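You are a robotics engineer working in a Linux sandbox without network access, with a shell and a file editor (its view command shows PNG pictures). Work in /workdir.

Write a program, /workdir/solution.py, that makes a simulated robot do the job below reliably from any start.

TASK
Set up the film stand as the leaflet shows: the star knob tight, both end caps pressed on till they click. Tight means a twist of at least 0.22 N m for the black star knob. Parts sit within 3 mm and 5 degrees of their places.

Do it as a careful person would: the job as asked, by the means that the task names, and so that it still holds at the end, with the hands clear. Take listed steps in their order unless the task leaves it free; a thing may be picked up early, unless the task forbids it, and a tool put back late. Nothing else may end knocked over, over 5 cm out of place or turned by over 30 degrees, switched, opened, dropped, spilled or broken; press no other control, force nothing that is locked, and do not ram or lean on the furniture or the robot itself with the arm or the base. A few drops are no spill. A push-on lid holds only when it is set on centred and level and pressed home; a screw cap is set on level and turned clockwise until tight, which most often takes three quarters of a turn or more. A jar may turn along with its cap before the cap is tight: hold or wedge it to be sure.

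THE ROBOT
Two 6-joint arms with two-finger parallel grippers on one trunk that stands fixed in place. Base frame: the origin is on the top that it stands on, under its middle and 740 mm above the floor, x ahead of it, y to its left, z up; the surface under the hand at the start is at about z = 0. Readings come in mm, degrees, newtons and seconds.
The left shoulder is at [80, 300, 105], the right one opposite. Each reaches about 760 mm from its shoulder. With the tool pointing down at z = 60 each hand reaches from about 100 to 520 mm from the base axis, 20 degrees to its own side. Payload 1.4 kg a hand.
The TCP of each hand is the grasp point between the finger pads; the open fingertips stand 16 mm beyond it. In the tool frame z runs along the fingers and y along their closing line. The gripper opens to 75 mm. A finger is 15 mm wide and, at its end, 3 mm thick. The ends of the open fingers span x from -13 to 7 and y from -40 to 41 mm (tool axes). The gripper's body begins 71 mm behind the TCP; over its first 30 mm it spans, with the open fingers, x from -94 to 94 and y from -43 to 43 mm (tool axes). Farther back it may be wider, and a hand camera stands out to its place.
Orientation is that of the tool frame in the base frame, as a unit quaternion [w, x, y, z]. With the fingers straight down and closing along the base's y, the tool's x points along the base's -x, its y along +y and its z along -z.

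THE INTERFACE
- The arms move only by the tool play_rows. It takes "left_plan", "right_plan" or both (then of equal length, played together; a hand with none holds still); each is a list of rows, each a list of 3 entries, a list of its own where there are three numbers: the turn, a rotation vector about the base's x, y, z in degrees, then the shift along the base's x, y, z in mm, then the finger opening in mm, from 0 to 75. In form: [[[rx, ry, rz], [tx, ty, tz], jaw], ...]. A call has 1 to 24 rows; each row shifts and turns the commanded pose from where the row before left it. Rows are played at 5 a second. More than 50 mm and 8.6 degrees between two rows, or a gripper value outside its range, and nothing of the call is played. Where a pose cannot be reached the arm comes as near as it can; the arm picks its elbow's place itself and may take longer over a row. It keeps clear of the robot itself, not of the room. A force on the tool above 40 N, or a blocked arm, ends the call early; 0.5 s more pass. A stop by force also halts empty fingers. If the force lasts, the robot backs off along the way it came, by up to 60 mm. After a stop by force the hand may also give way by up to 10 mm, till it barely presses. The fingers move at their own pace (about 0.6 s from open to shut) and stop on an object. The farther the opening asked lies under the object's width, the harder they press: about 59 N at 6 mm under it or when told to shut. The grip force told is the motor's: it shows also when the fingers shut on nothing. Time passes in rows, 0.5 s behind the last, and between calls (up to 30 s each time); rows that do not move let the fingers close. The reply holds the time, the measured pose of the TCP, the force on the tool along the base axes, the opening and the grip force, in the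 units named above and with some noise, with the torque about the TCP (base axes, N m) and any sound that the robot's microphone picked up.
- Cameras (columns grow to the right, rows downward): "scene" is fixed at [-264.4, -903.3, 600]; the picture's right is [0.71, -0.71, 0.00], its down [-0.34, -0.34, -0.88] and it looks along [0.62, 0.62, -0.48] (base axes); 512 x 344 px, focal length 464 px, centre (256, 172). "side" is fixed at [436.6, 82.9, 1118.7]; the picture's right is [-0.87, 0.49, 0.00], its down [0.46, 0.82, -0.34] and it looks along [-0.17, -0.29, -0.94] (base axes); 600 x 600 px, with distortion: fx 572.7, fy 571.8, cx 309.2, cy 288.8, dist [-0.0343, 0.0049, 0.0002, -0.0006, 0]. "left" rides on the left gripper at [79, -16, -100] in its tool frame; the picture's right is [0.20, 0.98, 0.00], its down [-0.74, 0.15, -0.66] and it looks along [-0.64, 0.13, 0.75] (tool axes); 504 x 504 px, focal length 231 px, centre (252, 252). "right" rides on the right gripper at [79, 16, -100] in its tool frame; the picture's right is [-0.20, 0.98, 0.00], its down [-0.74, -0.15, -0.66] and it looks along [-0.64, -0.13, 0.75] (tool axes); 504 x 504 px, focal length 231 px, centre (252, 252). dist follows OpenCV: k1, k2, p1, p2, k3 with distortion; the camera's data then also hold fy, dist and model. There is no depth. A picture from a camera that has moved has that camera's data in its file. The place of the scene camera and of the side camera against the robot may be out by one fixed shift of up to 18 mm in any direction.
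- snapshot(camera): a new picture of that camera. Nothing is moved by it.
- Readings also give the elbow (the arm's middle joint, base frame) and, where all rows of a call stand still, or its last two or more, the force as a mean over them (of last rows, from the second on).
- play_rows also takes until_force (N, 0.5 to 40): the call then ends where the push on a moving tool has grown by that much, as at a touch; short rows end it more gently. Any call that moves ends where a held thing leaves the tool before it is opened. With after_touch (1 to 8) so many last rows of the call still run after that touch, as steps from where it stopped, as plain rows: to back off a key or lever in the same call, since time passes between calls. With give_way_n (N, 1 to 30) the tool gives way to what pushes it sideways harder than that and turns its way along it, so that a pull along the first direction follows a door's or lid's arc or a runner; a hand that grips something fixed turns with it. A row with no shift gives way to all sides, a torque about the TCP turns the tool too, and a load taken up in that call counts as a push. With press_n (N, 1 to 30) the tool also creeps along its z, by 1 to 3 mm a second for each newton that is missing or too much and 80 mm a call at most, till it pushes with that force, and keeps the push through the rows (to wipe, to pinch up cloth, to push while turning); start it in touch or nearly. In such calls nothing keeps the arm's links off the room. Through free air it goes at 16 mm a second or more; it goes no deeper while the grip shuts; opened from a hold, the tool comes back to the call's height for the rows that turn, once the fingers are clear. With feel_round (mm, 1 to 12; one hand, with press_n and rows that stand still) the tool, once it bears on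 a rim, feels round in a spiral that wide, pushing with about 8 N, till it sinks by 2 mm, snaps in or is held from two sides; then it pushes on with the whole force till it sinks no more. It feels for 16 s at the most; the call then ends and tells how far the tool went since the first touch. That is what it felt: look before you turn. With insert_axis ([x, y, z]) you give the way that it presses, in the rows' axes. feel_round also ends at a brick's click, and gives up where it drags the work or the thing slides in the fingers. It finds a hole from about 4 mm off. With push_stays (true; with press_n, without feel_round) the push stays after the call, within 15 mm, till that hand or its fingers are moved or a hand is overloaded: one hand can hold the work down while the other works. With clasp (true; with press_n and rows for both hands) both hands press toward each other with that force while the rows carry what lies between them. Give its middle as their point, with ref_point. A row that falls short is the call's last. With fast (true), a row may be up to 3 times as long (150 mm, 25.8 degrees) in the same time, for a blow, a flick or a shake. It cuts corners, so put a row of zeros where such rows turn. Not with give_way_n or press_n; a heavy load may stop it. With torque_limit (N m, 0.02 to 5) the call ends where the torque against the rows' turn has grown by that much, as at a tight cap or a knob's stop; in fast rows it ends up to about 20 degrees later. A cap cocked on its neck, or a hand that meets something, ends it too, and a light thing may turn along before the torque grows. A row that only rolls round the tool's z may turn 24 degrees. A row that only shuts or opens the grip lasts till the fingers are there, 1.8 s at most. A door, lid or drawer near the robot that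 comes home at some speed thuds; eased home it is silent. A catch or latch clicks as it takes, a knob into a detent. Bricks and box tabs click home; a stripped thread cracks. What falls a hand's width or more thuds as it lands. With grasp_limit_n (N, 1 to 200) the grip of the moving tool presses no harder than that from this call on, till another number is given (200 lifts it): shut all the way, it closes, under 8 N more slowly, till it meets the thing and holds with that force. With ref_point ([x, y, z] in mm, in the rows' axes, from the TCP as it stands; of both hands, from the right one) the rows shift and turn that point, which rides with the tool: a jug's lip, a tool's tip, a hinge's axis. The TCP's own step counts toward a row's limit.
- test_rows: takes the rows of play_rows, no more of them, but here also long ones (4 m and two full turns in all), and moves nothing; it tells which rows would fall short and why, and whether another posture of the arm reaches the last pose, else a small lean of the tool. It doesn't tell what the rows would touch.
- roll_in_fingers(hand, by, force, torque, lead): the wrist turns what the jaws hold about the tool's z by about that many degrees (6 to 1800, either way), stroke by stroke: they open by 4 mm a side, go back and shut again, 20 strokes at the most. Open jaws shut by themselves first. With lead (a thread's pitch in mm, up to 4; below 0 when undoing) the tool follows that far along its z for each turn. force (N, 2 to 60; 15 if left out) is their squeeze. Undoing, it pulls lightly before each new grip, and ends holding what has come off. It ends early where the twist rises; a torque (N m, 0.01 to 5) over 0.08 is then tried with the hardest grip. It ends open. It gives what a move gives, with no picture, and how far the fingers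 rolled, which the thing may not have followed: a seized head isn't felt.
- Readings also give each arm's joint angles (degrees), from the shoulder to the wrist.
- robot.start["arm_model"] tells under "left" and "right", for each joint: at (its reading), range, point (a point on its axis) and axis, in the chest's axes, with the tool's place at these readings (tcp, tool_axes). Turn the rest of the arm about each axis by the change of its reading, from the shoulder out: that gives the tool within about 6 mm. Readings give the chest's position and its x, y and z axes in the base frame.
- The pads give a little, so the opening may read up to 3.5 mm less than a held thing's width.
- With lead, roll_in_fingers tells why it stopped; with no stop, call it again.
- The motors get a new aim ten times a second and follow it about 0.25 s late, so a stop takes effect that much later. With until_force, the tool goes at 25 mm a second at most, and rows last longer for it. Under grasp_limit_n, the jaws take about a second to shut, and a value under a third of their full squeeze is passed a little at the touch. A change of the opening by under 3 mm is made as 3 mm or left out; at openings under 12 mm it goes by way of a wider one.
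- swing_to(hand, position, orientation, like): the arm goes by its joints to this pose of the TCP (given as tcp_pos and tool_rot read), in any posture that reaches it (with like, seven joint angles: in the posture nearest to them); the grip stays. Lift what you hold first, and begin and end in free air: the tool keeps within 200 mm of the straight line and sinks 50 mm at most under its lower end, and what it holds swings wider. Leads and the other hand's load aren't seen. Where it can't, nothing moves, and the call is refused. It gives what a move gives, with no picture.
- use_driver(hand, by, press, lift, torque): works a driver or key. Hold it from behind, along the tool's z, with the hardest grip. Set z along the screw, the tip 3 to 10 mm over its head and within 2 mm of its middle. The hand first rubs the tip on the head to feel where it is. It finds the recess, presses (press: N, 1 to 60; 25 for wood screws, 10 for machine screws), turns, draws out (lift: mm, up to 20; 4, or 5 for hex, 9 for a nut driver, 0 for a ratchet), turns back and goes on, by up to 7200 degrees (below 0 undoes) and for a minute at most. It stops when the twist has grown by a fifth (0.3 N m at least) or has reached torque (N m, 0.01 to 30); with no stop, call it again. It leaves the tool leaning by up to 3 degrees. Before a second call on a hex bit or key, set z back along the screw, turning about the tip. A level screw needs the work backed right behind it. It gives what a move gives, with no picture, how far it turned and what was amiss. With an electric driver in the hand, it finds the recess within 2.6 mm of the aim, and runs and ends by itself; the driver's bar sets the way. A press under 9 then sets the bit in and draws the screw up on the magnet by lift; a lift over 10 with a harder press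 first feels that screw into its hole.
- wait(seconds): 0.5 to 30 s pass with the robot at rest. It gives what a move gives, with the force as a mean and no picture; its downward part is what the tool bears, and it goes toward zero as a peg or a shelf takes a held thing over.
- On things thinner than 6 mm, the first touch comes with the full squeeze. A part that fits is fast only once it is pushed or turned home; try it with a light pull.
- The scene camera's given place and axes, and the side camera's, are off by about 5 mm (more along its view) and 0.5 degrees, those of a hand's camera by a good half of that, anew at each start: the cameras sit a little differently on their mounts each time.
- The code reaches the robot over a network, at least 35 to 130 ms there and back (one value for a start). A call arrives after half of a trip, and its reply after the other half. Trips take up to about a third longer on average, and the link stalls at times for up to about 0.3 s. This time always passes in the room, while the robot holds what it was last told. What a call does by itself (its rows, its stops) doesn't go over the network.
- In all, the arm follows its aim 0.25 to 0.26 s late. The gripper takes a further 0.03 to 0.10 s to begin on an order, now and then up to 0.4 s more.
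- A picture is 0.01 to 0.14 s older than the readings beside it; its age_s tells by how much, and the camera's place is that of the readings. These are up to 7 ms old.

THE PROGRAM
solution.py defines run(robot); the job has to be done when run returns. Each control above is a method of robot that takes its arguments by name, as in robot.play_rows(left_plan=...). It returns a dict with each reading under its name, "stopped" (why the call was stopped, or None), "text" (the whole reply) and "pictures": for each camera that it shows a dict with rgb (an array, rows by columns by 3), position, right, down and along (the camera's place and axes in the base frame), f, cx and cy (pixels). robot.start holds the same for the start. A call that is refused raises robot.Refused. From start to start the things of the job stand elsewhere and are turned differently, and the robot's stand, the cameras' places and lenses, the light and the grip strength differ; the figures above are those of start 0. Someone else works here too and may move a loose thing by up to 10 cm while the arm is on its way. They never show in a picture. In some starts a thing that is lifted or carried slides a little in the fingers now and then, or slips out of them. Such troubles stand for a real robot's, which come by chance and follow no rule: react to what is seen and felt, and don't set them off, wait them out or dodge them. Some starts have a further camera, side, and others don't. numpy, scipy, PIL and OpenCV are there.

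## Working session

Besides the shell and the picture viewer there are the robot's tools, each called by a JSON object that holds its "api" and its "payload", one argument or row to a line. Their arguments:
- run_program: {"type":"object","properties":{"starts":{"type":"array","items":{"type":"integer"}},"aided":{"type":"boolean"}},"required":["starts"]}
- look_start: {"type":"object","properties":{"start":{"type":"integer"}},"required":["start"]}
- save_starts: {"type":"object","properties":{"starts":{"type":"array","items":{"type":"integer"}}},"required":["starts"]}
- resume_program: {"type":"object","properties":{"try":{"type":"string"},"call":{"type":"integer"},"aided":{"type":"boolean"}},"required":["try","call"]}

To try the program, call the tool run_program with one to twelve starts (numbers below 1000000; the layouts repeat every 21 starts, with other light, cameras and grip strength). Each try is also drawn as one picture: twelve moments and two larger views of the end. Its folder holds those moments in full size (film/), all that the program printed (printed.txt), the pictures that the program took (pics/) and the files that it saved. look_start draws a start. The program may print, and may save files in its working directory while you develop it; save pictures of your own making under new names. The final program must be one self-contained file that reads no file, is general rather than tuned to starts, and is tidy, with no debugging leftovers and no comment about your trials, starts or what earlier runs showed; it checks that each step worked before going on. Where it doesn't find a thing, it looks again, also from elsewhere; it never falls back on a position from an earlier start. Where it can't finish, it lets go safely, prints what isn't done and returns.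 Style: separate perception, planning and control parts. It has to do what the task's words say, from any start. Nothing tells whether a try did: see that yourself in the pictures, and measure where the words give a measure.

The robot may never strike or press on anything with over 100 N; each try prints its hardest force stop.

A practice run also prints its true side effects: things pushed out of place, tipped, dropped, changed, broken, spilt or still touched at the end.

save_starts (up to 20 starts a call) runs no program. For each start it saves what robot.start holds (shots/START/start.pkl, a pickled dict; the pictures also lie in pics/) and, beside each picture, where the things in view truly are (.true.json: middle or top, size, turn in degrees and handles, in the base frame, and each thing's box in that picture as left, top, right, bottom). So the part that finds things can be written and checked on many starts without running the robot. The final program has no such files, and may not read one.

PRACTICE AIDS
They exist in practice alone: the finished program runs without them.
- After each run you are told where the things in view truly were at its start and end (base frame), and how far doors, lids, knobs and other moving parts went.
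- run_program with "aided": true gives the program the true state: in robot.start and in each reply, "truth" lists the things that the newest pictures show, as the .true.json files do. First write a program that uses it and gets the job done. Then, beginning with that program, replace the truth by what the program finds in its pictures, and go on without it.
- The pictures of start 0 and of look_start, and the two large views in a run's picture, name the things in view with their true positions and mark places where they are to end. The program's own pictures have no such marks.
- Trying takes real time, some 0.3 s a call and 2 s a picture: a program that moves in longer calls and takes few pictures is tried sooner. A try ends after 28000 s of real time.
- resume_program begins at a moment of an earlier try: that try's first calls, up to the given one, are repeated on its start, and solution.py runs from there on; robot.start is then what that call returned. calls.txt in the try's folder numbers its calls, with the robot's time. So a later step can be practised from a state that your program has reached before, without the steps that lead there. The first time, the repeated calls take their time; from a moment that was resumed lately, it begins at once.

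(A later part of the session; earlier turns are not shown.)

```bash
cd /workdir && cat src/s3_vision.py
```

```text
# ======================================================================================
# Perception: fitting shapes to pictures
# ======================================================================================

def sample(image, pixels, method=cv2.INTER_LINEAR):
    """The image's values at a two-dimensional array of pixel positions."""
    return cv2.remap(image, pixels.astype(np.float32), None, method, borderMode=cv2.BORDER_REPLICATE)


LEVELS = np.arange(1024.0)
LIGHT = np.where(LEVELS > 10, ((LEVELS + 14) / 269) ** 2.4, LEVELS / 3295)  # the light that an sRGB level stands for


def colour_cast(rgb):
    """A hand camera's colour cast, judged by the body of the gripper, which it always has in view."""
    cast = LIGHT[np.asarray(rgb)[410:490, 200:300]].mean((0, 1)) / (1, 1, 0.85)
    return cast / cast.prod() ** (1 / 3)


def balanced(rgb, cast):
    """A picture without its colour cast. Clipped channels are filled in from the others, as for a pale colour."""
    levels = np.interp(LIGHT[:256, None, None] / cast, LIGHT, LEVELS).astype(np.float32) + 0.1
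    image, clipped = cv2.LUT(rgb, levels), rgb > 248
    low = np.where(clipped, image.max(-1, keepdims=True), image).min(-1, keepdims=True)
    high = np.where(clipped, low, image).max(-1, keepdims=True)
    return np.maximum(image, clipped * low ** 2 / high)


class Picture:
    """A hand camera's picture with its edges and colours, and how the arm stood for it."""

    def __init__(self, hand, data, joints, jaw, cast=1.0):
        self.hand, self.joints, self.jaw = hand, joints, jaw
        self.raw, self.cast = np.ascontiguousarray(data["rgb"], np.uint8), cast
        self.focal, self.centre = data["f"], vec(data["cx"], data["cy"]) - 0.5
        self.size = vec(*self.raw.shape[1::-1])
        self.masks = {}

    @cached_property
    def rgb(self):
        return balanced(self.raw, self.cast)

    @cached_property
    def slopes(self):
        """Gradients of brightness and of two colour differences, against the local brightness."""
        mix = np.float32([[0.3, 0.5, 0.2], [-0.8, 1.6, -0.8], [0.7, 0, -0.7]])
        image = cv2.GaussianBlur(cv2.transform(self.rgb, mix), (0, 0), 0.6)
        level = cv2.GaussianBlur(image[..., 0], (0, 0), 6)[..., None] + 40
        return [cv2.Scharr(image, -1, dx, 1 - dx) / (32 * level) for dx in (1, 0)]

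    @cached_property
    def edge_field(self):
        """Edge strength from 0 to 1 as a vector that turns twice as fast as the edge."""
        gx, gy = self.slopes
        doubled = np.dstack([(gx * gx - gy * gy).sum(2), 2 * (gx * gy).sum(2)])
        return doubled / (norm(doubled)[..., None] + 0.035 ** 2)

    @cached_property
    def tones(self):
        """Logarithmic brightness, greenness and warmth."""
        mix = np.float32([[0.3, 0.5, 0.2], [-0.5, 1, -0.5], [0.5, 0, -0.5]])
        return cv2.transform(np.log(balanced(cv2.GaussianBlur(self.raw, (0, 0), 0.8), self.cast) + 4), mix)

    def pixels(self, points):
        """Where points given in the camera's axes appear."""
        return points[..., :2] / np.maximum(points[..., 2:], 1) * self.focal + self.centre

    def rays(self, pixels):
        flat = (pixels - self.centre) / self.focal
        return np.concatenate([flat, np.ones_like(flat[..., :1])], -1)

    def inside(self, pixels, border=3):
        return np.all((pixels > border) & (pixels < self.size - 1 - border), -1)

    def nearest_edges(self, pixels, normals, reach):
        """How far along each normal the best edge lies, and how clear it is from 0 to 1."""
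        steps = np.arange(-reach - 1, reach + 1.01, 0.5)
        line = pixels[:, None] + normals[:, None] * steps[:, None]
        gx, gy = (sample(slope, line, cv2.INTER_CUBIC) for slope in self.slopes)
        nx, ny = normals.T[:, :, None, None]
        across, lengthwise = norm(gx * nx + gy * ny), norm(gx * ny - gy * nx)
        before, here, after = across[:, :-2], across[:, 1:-1], across[:, 2:]
        power = np.maximum(here ** 2 - 3 * lengthwise[:, 1:-1] ** 2, 0)
        clear = (here >= before) * (here >= after) * power / (power + 0.02 ** 2)
        best = (clear * here ** 0.5 * np.exp(-(steps[1:-1] / reach) ** 2)).argmax(1)
        a, b, c, clear = (v[np.arange(len(best)), best] for v in (before, here, after, clear))
        return steps[best + 1] + 0.25 * np.clip((c - a) / (2 * b - a - c + 1e-9), -1, 1), clear


@dataclass
class View:
    """A picture with its camera's place, the colour masks for it and what may hide things in it."""
    picture: Picture
    camera: np.ndarray
    table_tone: np.ndarray
    screens: list = field(default_factory=list)

    def mask(self, colour):
        masks = self.picture.masks
        if colour not in masks:
            masks[colour] = colour_mask(self.picture, self.table_tone, colour)
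        return masks[colour]

    def pixels(self, points):
        return self.picture.pixels(apply(inverse(self.camera), points))

    def ground(self, pixels, height):
        """Where the rays through pixels come down to a height."""
        rays = self.picture.rays(pixels) @ self.camera[:3, :3].T
        drop = (height - self.camera[2, 3]) / np.minimum(rays[..., 2:], -0.02)
        return self.camera[:3, 3] + rays * drop

    def open_to(self, points):
        """Which points lie in the picture and are hidden by none of the screens."""
        eye = self.camera[:3, 3]
        shown = self.picture.inside(self.pixels(points))
        for shape, pose, swell in self.screens:
            if shown.any():
                shown[shown] = shape.entry(
                    apply(inverse(pose), eye), (points[shown] - eye) @ pose[:3, :3], swell) > 1
        return shown


class Outline:
    """The edges of a shape as a view would show them, and how they move when it is nudged."""

    def __init__(self, view, shape, pose, most=160):
        eye = apply(inverse(pose), view.camera[:3, 3])
        edges = shape.edges
        facing = np.einsum("nij,nj->ni", edges[:, 2:], eye - edges[:, 0]) > 0
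        bend = (edges[:, 2] * edges[:, 3]).sum(1)
        border = facing[:, 0] != facing[:, 1]
        keep = border | (facing.all(1) & ((bend < 0.6) | (bend > 0.99999)))
        edges, border = edges[keep], border[keep]
        rays = edges[:, 0] - eye
        length = norm(np.cross(rays, edges[:, 1])) / norm(rays) ** 2 * view.picture.focal
        count = np.cumsum(length) // max(2.0, length.sum() / (1.5 * most))
        keep = np.diff(count, prepend=-1) > 0
        edges, border, rays = edges[keep], border[keep], rays[keep]
        entry = shape.entry(eye, rays, -0.25)
        points, outer = apply(pose, edges[:, 0]), border & np.isinf(entry)
        shown = entry > 1
        if shape.smooth:
            shown &= outer | np.all(edges[:, 2] == edges[:, 3], 1)
        keep = shown & view.open_to(points)
        self.share, self.outer = keep.sum() / max(1, shown.sum()), outer[keep]
        edges, rays, points = edges[keep], rays[keep], points[keep]
        normals = np.cross(rays, edges[:, 1])
        normals *= np.where((normals * edges[:, 2:].sum(1)).sum(1) < 0, -1, 1)[:, None]
        normals = (normals @ pose[:3, :3].T @ view.camera[:3, :3])[:, :2]
        self.normals = normals / (norm(normals)[:, None] + 1e-9)
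        self.points, self.pixels = points, view.pixels(points)
        arms = points - pose[:3, 3]
        moves = [np.broadcast_to(axis, arms.shape) for axis in np.eye(3)]
        moves += [np.radians(np.cross(axis, arms)) for axis in np.eye(3)]
        self.motion = np.stack([view.pixels(points + move * 0.01) - self.pixels for move in moves], -1) * 100

    def scores(self, view, steps, colour, blur):
        """How well edges and colour agree with the outline after each of the steps."""
        pixels = self.pixels + np.einsum("nik,sk->sni", self.motion, steps)
        low = np.maximum(pixels.min((0, 1)) - 8, 0).astype(int).clip(0, view.picture.size.astype(int) - 4)
        high = np.maximum(pixels.max((0, 1)) + 9, low + 4).astype(int)

        def soften(image):
            return cv2.GaussianBlur(image[low[1]:high[1], low[0]:high[0]], (0, 0), blur)

        nx, ny = self.normals.T
        doubled = sample(soften(view.picture.edge_field), pixels - low)
        score = doubled[..., 0] * (nx * nx - ny * ny) + doubled[..., 1] * 2 * nx * ny
        if colour and self.outer.any():
            mask, step = soften(view.mask(colour)), self.normals * (1.5 + blur / 2)
            score += self.outer * (sample(mask, pixels - low - step) - 0.7 * sample(mask, pixels - low + step))
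        return score.mean(1)


@dataclass
class Fit:
    """A shape's pose in one view.

    Support is the share of its outline that the picture confirms, tint the share that has its colour.
    The colour tells things apart from afar; under the hand, shade and reflections may drown it.
    """
    pose: np.ndarray
    cov: np.ndarray
    support: float = 0.0
    tint: float = 0.0
    share: float = 0.0
    count: int = 0

    @property
    def quality(self):
        return self.support * min(1.0, self.tint / 0.6)


def search_pose(view, shape, colour, pose, cov):
    """Draws poses from the prior and narrows in on those that match the picture best."""
    random = np.random.default_rng(0)
    weights, step, scatter = np.linalg.inv(cov), np.zeros(6), cov
    for _ in range(6):
        outline = Outline(view, shape, nudge(pose, step), most=70)
        if len(outline.pixels) < 8:
            break
        wander = np.sqrt(np.einsum("nik,kl,nil->n", outline.motion, scatter, outline.motion).mean())
        if wander < 0.9:
            break
        trials = random.standard_normal((900 if wander > 5 else 300, 6)) @ np.linalg.cholesky(scatter).T * 1.4
        trials[0] = 0
        scores = outline.scores(view, trials, colour, np.clip(wander / 4, 0.7, 3))
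        scores -= 0.006 * np.einsum("si,ij,sj->s", trials + step, weights, trials + step)
        best = trials[np.argsort(-scores)[:12]]
        scatter = 0.5 * np.cov(best.T) + 0.12 * scatter
        step = step + best[0]
    return step


def fit_pose(view, shape, colour, pose, cov, search=True):
    """The most likely pose of a shape, given a prior pose, its covariance and the view."""
    step = np.r_[search_pose(view, shape, colour, pose, cov) if search else np.zeros(6), 0]
    prior = block_diag(np.linalg.inv(cov), 1 / 0.15 ** 2)
    for reach in (2.5, 2.0, 1.5, 1.5):
        outline = Outline(view, shape, nudge(pose, step[:6]))
        if len(outline.pixels) < 8:
            return Fit(pose, cov)
        offsets, clear = view.picture.nearest_edges(outline.pixels, outline.normals, reach)
        slopes = np.c_[np.einsum("ni,nik->nk", outline.normals, outline.motion), outline.outer]
        offsets, change = offsets - step[6] * outline.outer, np.zeros(7)
        for scale in (reach / 2, reach / 3, reach / 4):
            weights = clear / (1 + ((offsets - slopes @ change) / scale) ** 2) ** 2 / 0.4 ** 2
            information = slopes.T @ (slopes * weights[:, None]) + prior
            change = np.linalg.solve(information, slopes.T @ (weights * offsets) - prior @ step)
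        step += change
    agreed = (np.abs(offsets - slopes @ change) < 0.8) & (clear > 0.35)
    tint = 1.0
    if colour and outline.outer.any():
        tint = sample(view.mask(colour), (outline.pixels - 2 * outline.normals)[None, outline.outer]).mean()
    return Fit(nudge(pose, step[:6]), np.linalg.inv(information)[:6, :6],
               agreed.mean(), float(tint), outline.share, len(agreed))


def colour_mask(picture, table_tone, colour):
    """Marks the pixels of a colour, judged against the table's tone so that the light drops out."""
    level, green, warm = np.moveaxis(picture.tones - np.float32([0, *table_tone]), -1, 0)
    like_table = (np.abs(green) < 0.05) & (np.abs(warm) < 0.09)
    light = level - np.percentile(level[like_table] if like_table.sum() > 2000 else level, 70)
    tests = {
        "table": lambda: like_table & (light > -1.0),
        "blue": lambda: (warm < -0.2) & (green < 0.15),
        "red": lambda: (green < -0.24) & (warm > 0.07),
        "yellow": lambda: (warm > 0.3) & (green > 0.08) & (green > warm - 0.33),
        "brown": lambda: (warm > 0.15) & (green < warm - 0.19) & (green > -0.22) & (green < 0.12),
        "green": lambda: (green > 0.2) & (warm < 0.15) & (light > -1.8),
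        "black": lambda: light < -0.85,
        "dusky": lambda: (light < -0.6) & (np.abs(green) < 0.16) & (np.abs(warm - 0.1) < 0.2) | (light < -1.6),
        "paper": lambda: (green < -0.06) & (green > -0.25) & (np.abs(warm) < 0.25) & (light > -0.3),
        "pale": lambda: (green < -0.04) & (green > -0.25) & (warm > -0.25) & (warm < 0.12) & (light > -0.9),
    }
    return tests[colour]().astype(np.float32)
```

```bash
cd /workdir && cat src/s4_scene.py
```

```text
# ======================================================================================
# Perception: calibration and the state of the table
# ======================================================================================

class Calibration:
    """A Kalman filter over the errors of both arms and the poses of some things.

    An arm's errors are six joint offsets, a nudge of the whole arm and a nudge of its camera. The whole arm is
    nudged about where the tool is in the home posture, and the joint offsets do not shift the tool there.
    """

    HOME = vec(0, 25, 72, 83, 0, 0)
    USUAL_ERRORS = vec(0, 1.1, -0.6, 1, 0, 0, 0, 0, 0, 0, -1.1, 0, 0, 0, 0, 0, 0, 0)
    ARM_ERRORS = spread(0.8, 0.4, 0.7, 2.5, 1.7, 2, 2, 2.5, 2.5, 0.25, 0.25, 0.1, 2.3, 2.3, 2.3, 0.25, 0.25, 0.25)
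    PICTURE_ERRORS = spread(0.06, 0.08, *[0.06] * 4, 0.1, 0.1, 0.1, 0, 0, 0, 0.1, 0.1, 0.1, 0.03, 0.03, 0.03)
    SHAPE_ERRORS = spread(0.2, 0.2, 0.2, 0.15, 0.15, 0.15)

    def __init__(self):
        self.errors = {hand: self.USUAL_ERRORS.copy() for hand in HANDS}
        self.things = []
        self.cov = block_diag(self.ARM_ERRORS, self.ARM_ERRORS)

    def offset(self, hand, errors):
        read, true = forward(hand, [self.HOME, self.HOME + errors[:6]])[:, :3, 3]
        return nudge(shift(read), errors[6:12]) @ shift(-true)

    def links(self, hand, joints, extra=0):
        """Where the arm's links truly are at these readings. The upper arm stays on its base."""
        errors = self.errors[hand] + extra
        offset, (upper, *others) = self.offset(hand, errors), link_poses(hand, joints + errors[:6])
        return [upper] + [offset @ link for link in others]

    def tool(self, hand, joints):
        return self.links(hand, joints)[3]

    def joints(self, hand, poses, margin=2.0):
        """The readings at which the tool truly has these poses; NaN where out of reach."""
        errors = self.errors[hand]
        joints = solve_joints(hand, inverse(self.offset(hand, errors)) @ poses) - errors[:6]
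        return within_limits(hand, joints, margin)

    def camera(self, picture, extra=0):
        mount = nudge(CAMERA_MOUNT[picture.hand], (self.errors[picture.hand] + extra)[12:])
        return self.links(picture.hand, picture.joints, extra)[3] @ mount

    def span(self, owner):
        if owner in HANDS:
            return slice(0, 18) if owner == "left" else slice(18, 36)
        first = 36 + 6 * self.things.index(owner)
        return slice(first, first + 6)

    def track(self, thing, cov):
        """Starts to follow a thing from its present pose: the stand for good, a part in place of the last."""
        self.things = self.things[:1] + [thing]
        size = self.span(thing).start
        self.cov = block_diag(self.cov[:size, :size], cov)

    def slopes(self, picture, pose):
        """How a pose seems to move in a picture with each of the arm's errors."""
        camera = self.camera(picture)
        return np.array([difference(camera @ inverse(self.camera(picture, step)) @ pose, pose)
                         for step in np.eye(18) * 0.01]).T * 100

    def doubt(self, picture, pose, thing=None, in_hand=False):
        """How a pose as seen in a picture depends on the filter's state, and its covariance."""
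        slopes = self.slopes(picture, pose)
        if in_hand:
            slopes[:, :12] = 0
        rows = np.zeros((6, len(self.cov)))
        rows[:, self.span(picture.hand)] = slopes
        if thing:
            rows[:, self.span(thing)] = np.eye(6)
        return rows, rows @ self.cov @ rows.T + slopes @ self.PICTURE_ERRORS @ slopes.T + self.SHAPE_ERRORS

    def learn(self, rows, cov, pose, fit):
        """Takes in a fit that was made from the prior (pose, cov), unless it is far-fetched."""
        step, weights = difference(fit.pose, pose), np.linalg.inv(cov)
        if step @ weights @ step > 40:
            return False
        gain = self.cov @ rows.T @ weights
        change = gain @ step
        self.cov = self.cov - gain @ (cov - fit.cov) @ gain.T
        for hand in HANDS:
            self.errors[hand] += change[self.span(hand)]
        for thing in self.things:
            thing.pose = nudge(thing.pose, change[self.span(thing)])
        return True


def table_tone(pictures):
    """The table's greenness and warmth in a camera: the commonest tone among the pale greens."""
    tones = np.vstack([picture.tones[:220:4, ::4].reshape(-1, 3) for picture in pictures])
    tones = tones[tones[:, 0] > np.log(70), 1:]
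    counts, greens, warms = np.histogram2d(*tones.T, [np.arange(0.08, 0.33, 0.01), np.arange(-0.25, 0.3, 0.02)])
    row, column = np.unravel_index(ndimage.uniform_filter(counts, 5, mode="constant").argmax(), counts.shape)
    tone = vec(greens[row], warms[column])
    for _ in range(3):
        near = tones[np.all(np.abs(tones - tone) < (0.03, 0.06), 1)]
        tone = np.median(near, 0) if len(near) else tone
    return tone


class Scene:
    """What is known of the table: the stand, the leaflet, the wall, the parts and the free room."""

    def __init__(self):
        self.calibration = Calibration()
        self.tones = {}
        self.stand = self.leaflet = self.wall = None
        self.things, self.traces, self.phantoms = [], [], []

    def solids(self, without=(), also=()):
        """The convex bodies of all that stands on the table, each with its pose."""
        shapes = [(ROBOT_FEET, np.eye(4)), (LEAFLET_BULK, self.leaflet.pose)]
        shapes += [(t.kind.shape, t.pose) for t in (self.stand, *self.things, *also) if t not in without]
        return [(solid, pose) for shape, pose in shapes for solid in shape.solids]

    def view(self, picture, without=(), held=()):
        """A picture with all that may hide things in it; held things come as (kind, pose in the tool)."""
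        tool, jaw = self.calibration.tool(picture.hand, picture.joints), round(picture.jaw)
        screens = [(fingers(jaw), tool, 1.2), (palm(jaw), tool, 2.0), (ROBOT_FEET, np.eye(4), 0.0)]
        screens += [(kind.shape, tool @ pose, 1.5) for kind, pose in held]
        if self.leaflet and self.leaflet not in without:
            screens.append((LEAFLET_BULK, self.leaflet.pose, 2.0))
        screens += [(thing.kind.shape, thing.pose, 1.0) for thing in [self.stand] + self.things
                    if thing and thing not in without]
        return View(picture, self.calibration.camera(picture), self.tones[picture.hand], screens)

    def calibrate_on_fingers(self, picture):
        tool, jaw = self.calibration.tool(picture.hand, picture.joints), round(picture.jaw, 1)
        view = View(picture, self.calibration.camera(picture), self.tones[picture.hand], [(palm(round(jaw)), tool, 2.0)])
        rows, cov = self.calibration.doubt(picture, tool, in_hand=True)
        fit = fit_pose(view, fingers(jaw), "black", tool, cov)
        return fit.support > 0.5 and self.calibration.learn(rows, cov, tool, fit)

    def observe(self, picture, thing, held=()):
        """Refines a tracked thing and the calibration by a picture. Gives the fit if it is sound."""
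        view = self.view(picture, without=[thing], held=held)
        if view.open_to(thing.inside).mean() < 0.1:
            return None
        rows, cov = self.calibration.doubt(picture, thing.pose, thing)
        fit = fit_pose(view, thing.kind.shape, thing.kind.colour, thing.pose, cov)
        if fit.support < 0.55 or fit.count < 25:
            return None
        seen = inverse(view.camera) @ fit.pose
        if not self.calibration.learn(rows, cov, thing.pose, fit):
            return None
        fit.pose = self.calibration.camera(picture) @ seen
        return fit

    def check(self, picture, thing, cov, height=0):
        """Fits a thing near its believed pose, or a height above it; None if too little of it can be seen."""
        view, pose = self.view(picture, without=[thing]), raised(thing.pose, height)
        fit = fit_pose(view, thing.kind.shape, thing.kind.colour, pose, cov + self.calibration.doubt(picture, pose)[1])
        return fit if fit.count >= 20 and fit.share > 0.3 else None

    def see_on_post(self, picture, thing, depth):
        """The sound fits of a thing at its seat and at the top of its post, which is `depth` higher."""
        play = spread(0.6, 0.6, 4, 0.3, 0.3, 25 if thing.kind is KNOB else 0.5)
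        fits = [self.check(picture, thing, play, height) for height in (0, depth)]
        return [fit for fit in fits if fit and fit.support > 0.55]

    def review(self, picture, but=None):
        """Corrects the places of the loose things near the camera, and forgets those that are gone."""
        for thing in [t for t in self.things if not t.fitted and t is not but]:
            if self.range_to(picture, thing.middle) > 330:
                continue
            fit = self.check(picture, thing, thing.play(3, 0.7, 3))
            if fit and fit.share > 0.7 and fit.support > 0.65 and fit.quality > 0.3:
                thing.pose = fit.pose
                self.settle(thing)
            elif fit and fit.share > 0.7 and fit.support < 0.45 and fit.tint < 0.12:
                self.lose(thing, thing.place)

    def lose(self, thing, where):
        """Notes that a thing's place is no longer known, and where to look for it first."""
        self.things = [other for other in self.things if other is not thing]
        self.traces.append(where)

    def see_load(self, picture, kind, pose):
        """Finds a held thing near its believed pose in the tool, or farther off if it has slid."""
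        view, tool = self.view(picture), self.calibration.tool(picture.hand, picture.joints)
        axes = block_diag(tool[:3, :3], tool[:3, :3])
        doubt = self.calibration.doubt(picture, tool @ pose, in_hand=True)[1]
        firm = spread(1.5, 0.3, 1.5, 0.4, 1.5, 0.4)
        loose = spread(5, 0.5, 5, 1, 8, 6 if kind.symmetry else 1)
        fits = [fit_pose(view, kind.shape, kind.colour, tool @ pose, axes @ firm @ axes.T + doubt)]
        fits += [fit_pose(view, kind.shape, kind.colour, raised(tool @ pose, -slide), axes @ loose @ axes.T + doubt)
                 for slide in np.arange(0, 0.6 * kind.height, 12)]
        fit = max(fits, key=lambda fit: fit.support + 0.1 * (fit is fits[0]))
        return fit if fit.support > 0.5 else None

    def sight(self, picture, points, without=()):
        """How well a picture shows each point, from 0 to 1."""
        view = self.view(picture, without)
        return view.open_to(points) * np.minimum(1, (280 / norm(points - view.camera[:3, 3])) ** 2)

    def find_stand(self, pictures):
        """Tries each patch of blue as the stand, and calibrates both arms on the best."""
        best = Fit(None, None)
        for picture in pictures:
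            view = self.view(picture)
            count, labels = cv2.connectedComponents(cv2.erode(view.mask("blue"), None).astype(np.uint8))
            for label in np.flatnonzero(np.bincount(labels.ravel())[1:] > 1200) + 1:
                points = view.ground(np.argwhere(labels == label)[::5, ::-1].astype(float), 11)
                middle, sides, yaw = cv2.minAreaRect(points[:, :2].astype(np.float32))
                if not (90 < min(sides) < 170 and 170 < max(sides) < 290 and norm(vec(*middle)) < 750):
                    continue
                for half_turn in (0, 180):
                    pose = shift(*middle, 0) @ turn(2, yaw + half_turn + 90 * (sides[0] > sides[1]))
                    cov = self.calibration.doubt(picture, pose)[1] + spread(8, 8, 1, 0.1, 0.1, 3)
                    fit = fit_pose(view, STAND.shape, "blue", pose, cov)
                    if fit.quality * fit.share > best.quality * best.share:
                        best, best_picture = fit, picture
        if best.quality * best.share < 0.45:
            return False
        self.stand = Thing(STAND, shift(*best.pose[:2, 3], 0) @ turn(2, heading(best.pose[:, 0])))
        self.calibration.track(self.stand, spread(15, 15, 0.2, 0.05, 0.05, 3))
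        for picture in sorted(pictures, key=lambda p: (p is not best_picture, self.range_to(p, self.stand.place))):
            if self.view(picture, [self.stand]).open_to(apply(self.stand.pose, STAND.shape.corners[:8])).mean() > 0.45:
                self.observe(picture, self.stand)
        return True

    def range_to(self, picture, point):
        return norm(self.calibration.camera(picture)[:3, 3] - point)

    def find_leaflet(self, pictures):
        """The leaflet stands behind the stand; its paper must fill the board in all pictures."""
        views = [self.view(picture) for picture in pictures]
        spans = np.linspace(-0.98, 0.98, 12), np.linspace(0.02, 0.98, 9)
        board = np.array([(210 * u, -96 + 139 * v, 265 * v) for u in spans[0] for v in spans[1]])
        fringe = np.array([(u, -96 + 139 * v, 265 * v) for u in (-228, 228) for v in spans[1]]
                          + [(210 * u, y, z) for u in spans[0] for y, z in ((-112, 0), (52, 280))])

        def agreement(poses):
            total = 0
            for view in views:
                paper = cv2.morphologyEx(view.mask("paper"), cv2.MORPH_CLOSE, np.ones((9, 9)))[:260] * 2 - 1
                paper = cv2.copyMakeBorder(paper[1:, 1:], 1, 1, 1, 1, cv2.BORDER_CONSTANT)
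                total = total + sample(paper, view.pixels(apply(poses, board))).mean(1)
                total = total - 0.5 * sample(np.maximum(paper, 0), view.pixels(apply(poses, fringe))).mean(1)
            return total

        pose, random = self.stand.pose @ shift(260, 0, 0) @ turn(2, -90), np.random.default_rng(0)
        for scatter in (60, 25, 10, 4):
            poses = np.array([nudge(pose, step * scatter * vec(1, 1, 0, 0, 0, 0.15))
                              for step in random.standard_normal((500, 6))] + [pose])
            pose = poses[agreement(poses).argmax()]
        fits = [fit_pose(view, LEAFLET.shape, "paper", pose, spread(6, 6, 1, 0.3, 0.3, 1.5)) for view in views]
        fits = [fit for fit in fits if fit.quality > 0.35 and fit.share > 0.4]
        step = np.median([difference(fit.pose, pose) for fit in fits] or np.zeros((1, 6)), 0)
        self.leaflet = Thing(LEAFLET, nudge(pose, step * vec(1, 1, 0, 0, 0, 1)))

    def near_table(self, points):
        """Within the arms' reach and this side of the wall."""
        reach = np.min([norm((points - arm_base(hand))[..., :2]) for hand in HANDS], 0)
        return (reach < 780) & (points[..., 0] > -120) & (self.wall_distance(points) > 10)

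    def wall_distance(self, points):
        return self.wall - points @ self.stand.pose[:3, 0]

    def floor_height(self, thing):
        """The height of what is under a thing's middle."""
        eye = vec(*thing.middle[:2], max(thing.bottom, 6) + 9)
        drops = [solid.entry(apply(inverse(pose), eye), -pose[2:3, :3], 0.6)[0] for solid, pose in self.solids([thing])]
        return eye[2] - min([eye[2]] + [drop for drop in drops if drop > 0])

    def clearance(self, thing):
        """How far a thing is from the nearest other one."""
        skin = apply(thing.pose, thing.kind.shape.skin(4))
        return min(solid.distance(apply(inverse(pose), skin)).min() for solid, pose in self.solids([thing]))

    def settle(self, thing):
        """Sets a thing's pose to the nearest in which it can rest, unless it leans or hangs on something."""
        pose = max(thing.ends, key=lambda end: end[2, 2])
        angle = min((rest for rest, _ in thing.kind.rests), key=lambda rest: abs(rest - thing.angle))
        floor, rest = self.floor_height(thing), thing.kind.resting(angle)
        thing.askew = (abs(angle - thing.angle) > 5 or thing.bottom > floor + 12) and self.clearance(thing) < 6
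        if not thing.askew:
            axis = 2 if angle % 180 else 0
            pose = shift(*thing.middle[:2], floor) @ turn(2, heading(pose[:, axis]) - heading(rest[:, axis])) @ rest
        thing.pose = pose

    def patches(self, view, kind):
        """The pixels of each patch of a kind's colour that is not yet accounted for."""
        pixels = np.argwhere(cv2.morphologyEx(view.mask(kind.colour), cv2.MORPH_OPEN, np.ones((2, 2)))[::2, ::2])
        pixels = pixels[:, ::-1] * 2.0
        points = view.ground(pixels, kind.height * 0.6)
        near = (norm(points - view.camera[:3, 3]) < 700) & self.near_table(points)
        pixels, points = pixels[near], points[near]
        keep = (self.view(view.picture, [self.stand]).open_to(points)
                & view.open_to(view.ground(pixels, 0.3 * kind.height + 13)))
        marks = np.zeros(view.picture.rgb[::2, ::2].shape[:2], np.uint8)
        marks[tuple(pixels[keep, ::-1].astype(int).T // 2)] = 1
        count, labels = cv2.connectedComponents(marks)
        patches = [np.argwhere(labels == label)[:, ::-1] * 2.0 for label in range(1, count)]
        return [patch for patch in patches if len(patch) >= 4]

    def lay(self, view, kind, patch, angle):
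        """A thing that rests at an angle from upright where a patch is seen, lengthwise along the patch."""
        rest, floor = kind.resting(angle), 0
        for _ in range(2):
            points = view.ground(patch, floor + 1.15 * Thing(kind, rest).middle[2])[:, :2]
            yaw = heading(np.linalg.svd(points - points.mean(0), full_matrices=False)[2][0])
            thing = Thing(kind, shift(*points.mean(0), floor) @ turn(2, yaw) @ rest)
            floor = self.floor_height(thing)
        return thing

    def guesses(self, view, kind, patch, angle, leaning):
        """Things at an angle from upright that might show as a patch, or as a part of it if it is too big."""
        whole = self.lay(view, kind, patch, angle)
        outline = view.pixels(apply(whole.pose, kind.shape.corners)).astype(np.float32)
        ratio = 4 * len(patch) / max(1.0, cv2.contourArea(cv2.convexHull(outline)))
        if not 0.25 < ratio < 8:
            return
        starts = patch[np.linspace(0, len(patch) - 1, round(ratio) if ratio > 1.7 else 1).astype(int)]
        groups = vq(patch, kmeans(patch, starts)[0])[0]
        for group in np.unique(groups):
            thing = self.lay(view, kind, patch[groups == group], angle)
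            for yaw in range(0, 180 if kind.two_ended else 360, 45) if angle % 180 else [0]:
                yield Thing(kind, turned(thing.pose, thing.middle, yaw))
                if leaning and self.clearance(thing) < 12:
                    yield Thing(kind, turned(thing.pose, thing.middle, yaw), askew=True)

    def confirm(self, guess, views):
        """Follows a guess through the views, nearest first. Gives the thing, rated by its best views."""
        thing, kind, marks, weights = replace(guess), guess.kind, [0.0], [600.0 ** -2 / 4]
        cov = thing.play(3, 2, 4)
        for view in sorted(views, key=lambda v: norm(v.camera[:3, 3] - guess.place)):
            if len(marks) > 5 or view.open_to(thing.inside).mean() < 0.6:
                continue
            blur = self.calibration.doubt(view.picture, thing.pose)[1] * 0.3 + spread(1, 1, 0.5, 0.1, 0.1, 0.3)
            fit = fit_pose(view, kind.shape, kind.colour, thing.pose, cov + blur)
            marks.append(fit.quality)
            weights.append(norm(view.camera[:3, 3] - guess.place) ** -2)
            if fit.quality > 0.5:
                gain = cov @ np.linalg.inv(cov + blur)
                thing.pose = nudge(thing.pose, gain @ difference(fit.pose, thing.pose))
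                cov = cov - gain @ (cov + blur - fit.cov) @ gain.T
        if thing.askew:
            afloat = 3 + abs(self.clearance(thing)) + max(0, -thing.bottom)
        else:
            afloat = abs(thing.bottom - self.floor_height(thing))
        refuted = sum(other.kind is kind and norm(other.middle - thing.middle) < 30 for other in self.phantoms)
        thing.quality = np.average(marks, weights=weights) - 0.012 * afloat - 0.1 * refuted
        return thing

    def candidates(self, kind, fresh, views, fallen):
        found = []
        for view, (angle, _) in itertools.product(fresh, kind.rests if fallen else kind.rests[:1]):
            for patch in self.patches(view, kind):
                for guess in self.guesses(view, kind, patch, angle, fallen):
                    if not fallen and any(norm(t.middle - guess.middle) < 15 and t.quality > 0.65 for t in found):
                        continue
                    doubt = 4 + 0.2 * max(kind.shape.radius, kind.height / 2)
                    fit = fit_pose(view, kind.shape, kind.colour, guess.pose, guess.play(doubt, 2.5, 20))
                    if fit.quality > 0.5 and fit.share > 0.5 and not any(
                            norm(difference(t.pose, fit.pose)) < 4 for t in found):
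                        found.append(self.confirm(replace(guess, pose=fit.pose), views))
        return found

    def loose(self):
        """The parts that are still to be fitted."""
        return [thing for thing in self.things if not thing.fitted and thing.kind is not HOLDER]

    def missing(self):
        return [kind for kind in LOOSE_KINDS if sum(t.kind is kind for t in self.things) < kind.count]

    def find_parts(self, fresh, pictures=None, fallen=True):
        """Looks in the fresh pictures for all that is missing, and confirms it in all the pictures. Gives the finds.

        What is found first hides its pixels from a second round.
        """
        pictures, known = pictures or fresh, len(self.things)
        for least in (0.62, 0.5):
            views, before = [self.view(picture) for picture in pictures], len(self.things)
            if least > 0.5 or before > known:
                found = [thing for kind in self.missing()
                         for thing in self.candidates(kind, views[-len(fresh):], views, fallen)]
            for thing in sorted(found, key=lambda t: -t.quality):
                if thing.quality < least or thing.kind not in self.missing() or any(map(thing.overlaps, self.things)):
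                    continue
                if any(other.kind.colour == thing.kind.colour for other in self.things[before:]):
                    thing = self.confirm(thing, [self.view(picture) for picture in pictures])
                if thing.quality > least:
                    self.things.append(thing)
            for thing in self.things[known:]:
                self.settle(thing)
        return self.things[known:]

    def map_table(self, pictures):
        """Notes where bare table is seen, and from that how far off the wall is."""
        self.cells = np.stack(np.meshgrid(np.arange(-150, 950, 5.0), np.arange(-900, 900, 5.0), [0.0],
                                          indexing="ij"), -1)[:, :, 0]
        self.bare = np.zeros(self.cells.shape[:2], bool)
        for picture in pictures:
            view = self.view(picture)
            seen = sample(cv2.erode(view.mask("table"), None), view.pixels(self.cells)) > 0.9
            seen &= (norm(self.cells - view.camera[:3, 3]) < 800) & picture.inside(view.pixels(self.cells))
            self.bare |= seen
        patches = ndimage.label(ndimage.binary_opening(self.bare, iterations=2))[0]
        main = patches == np.bincount(patches[patches > 0]).argmax()
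        self.wall = np.percentile(self.cells[main] @ self.stand.pose[:3, 0], 99.8)
```

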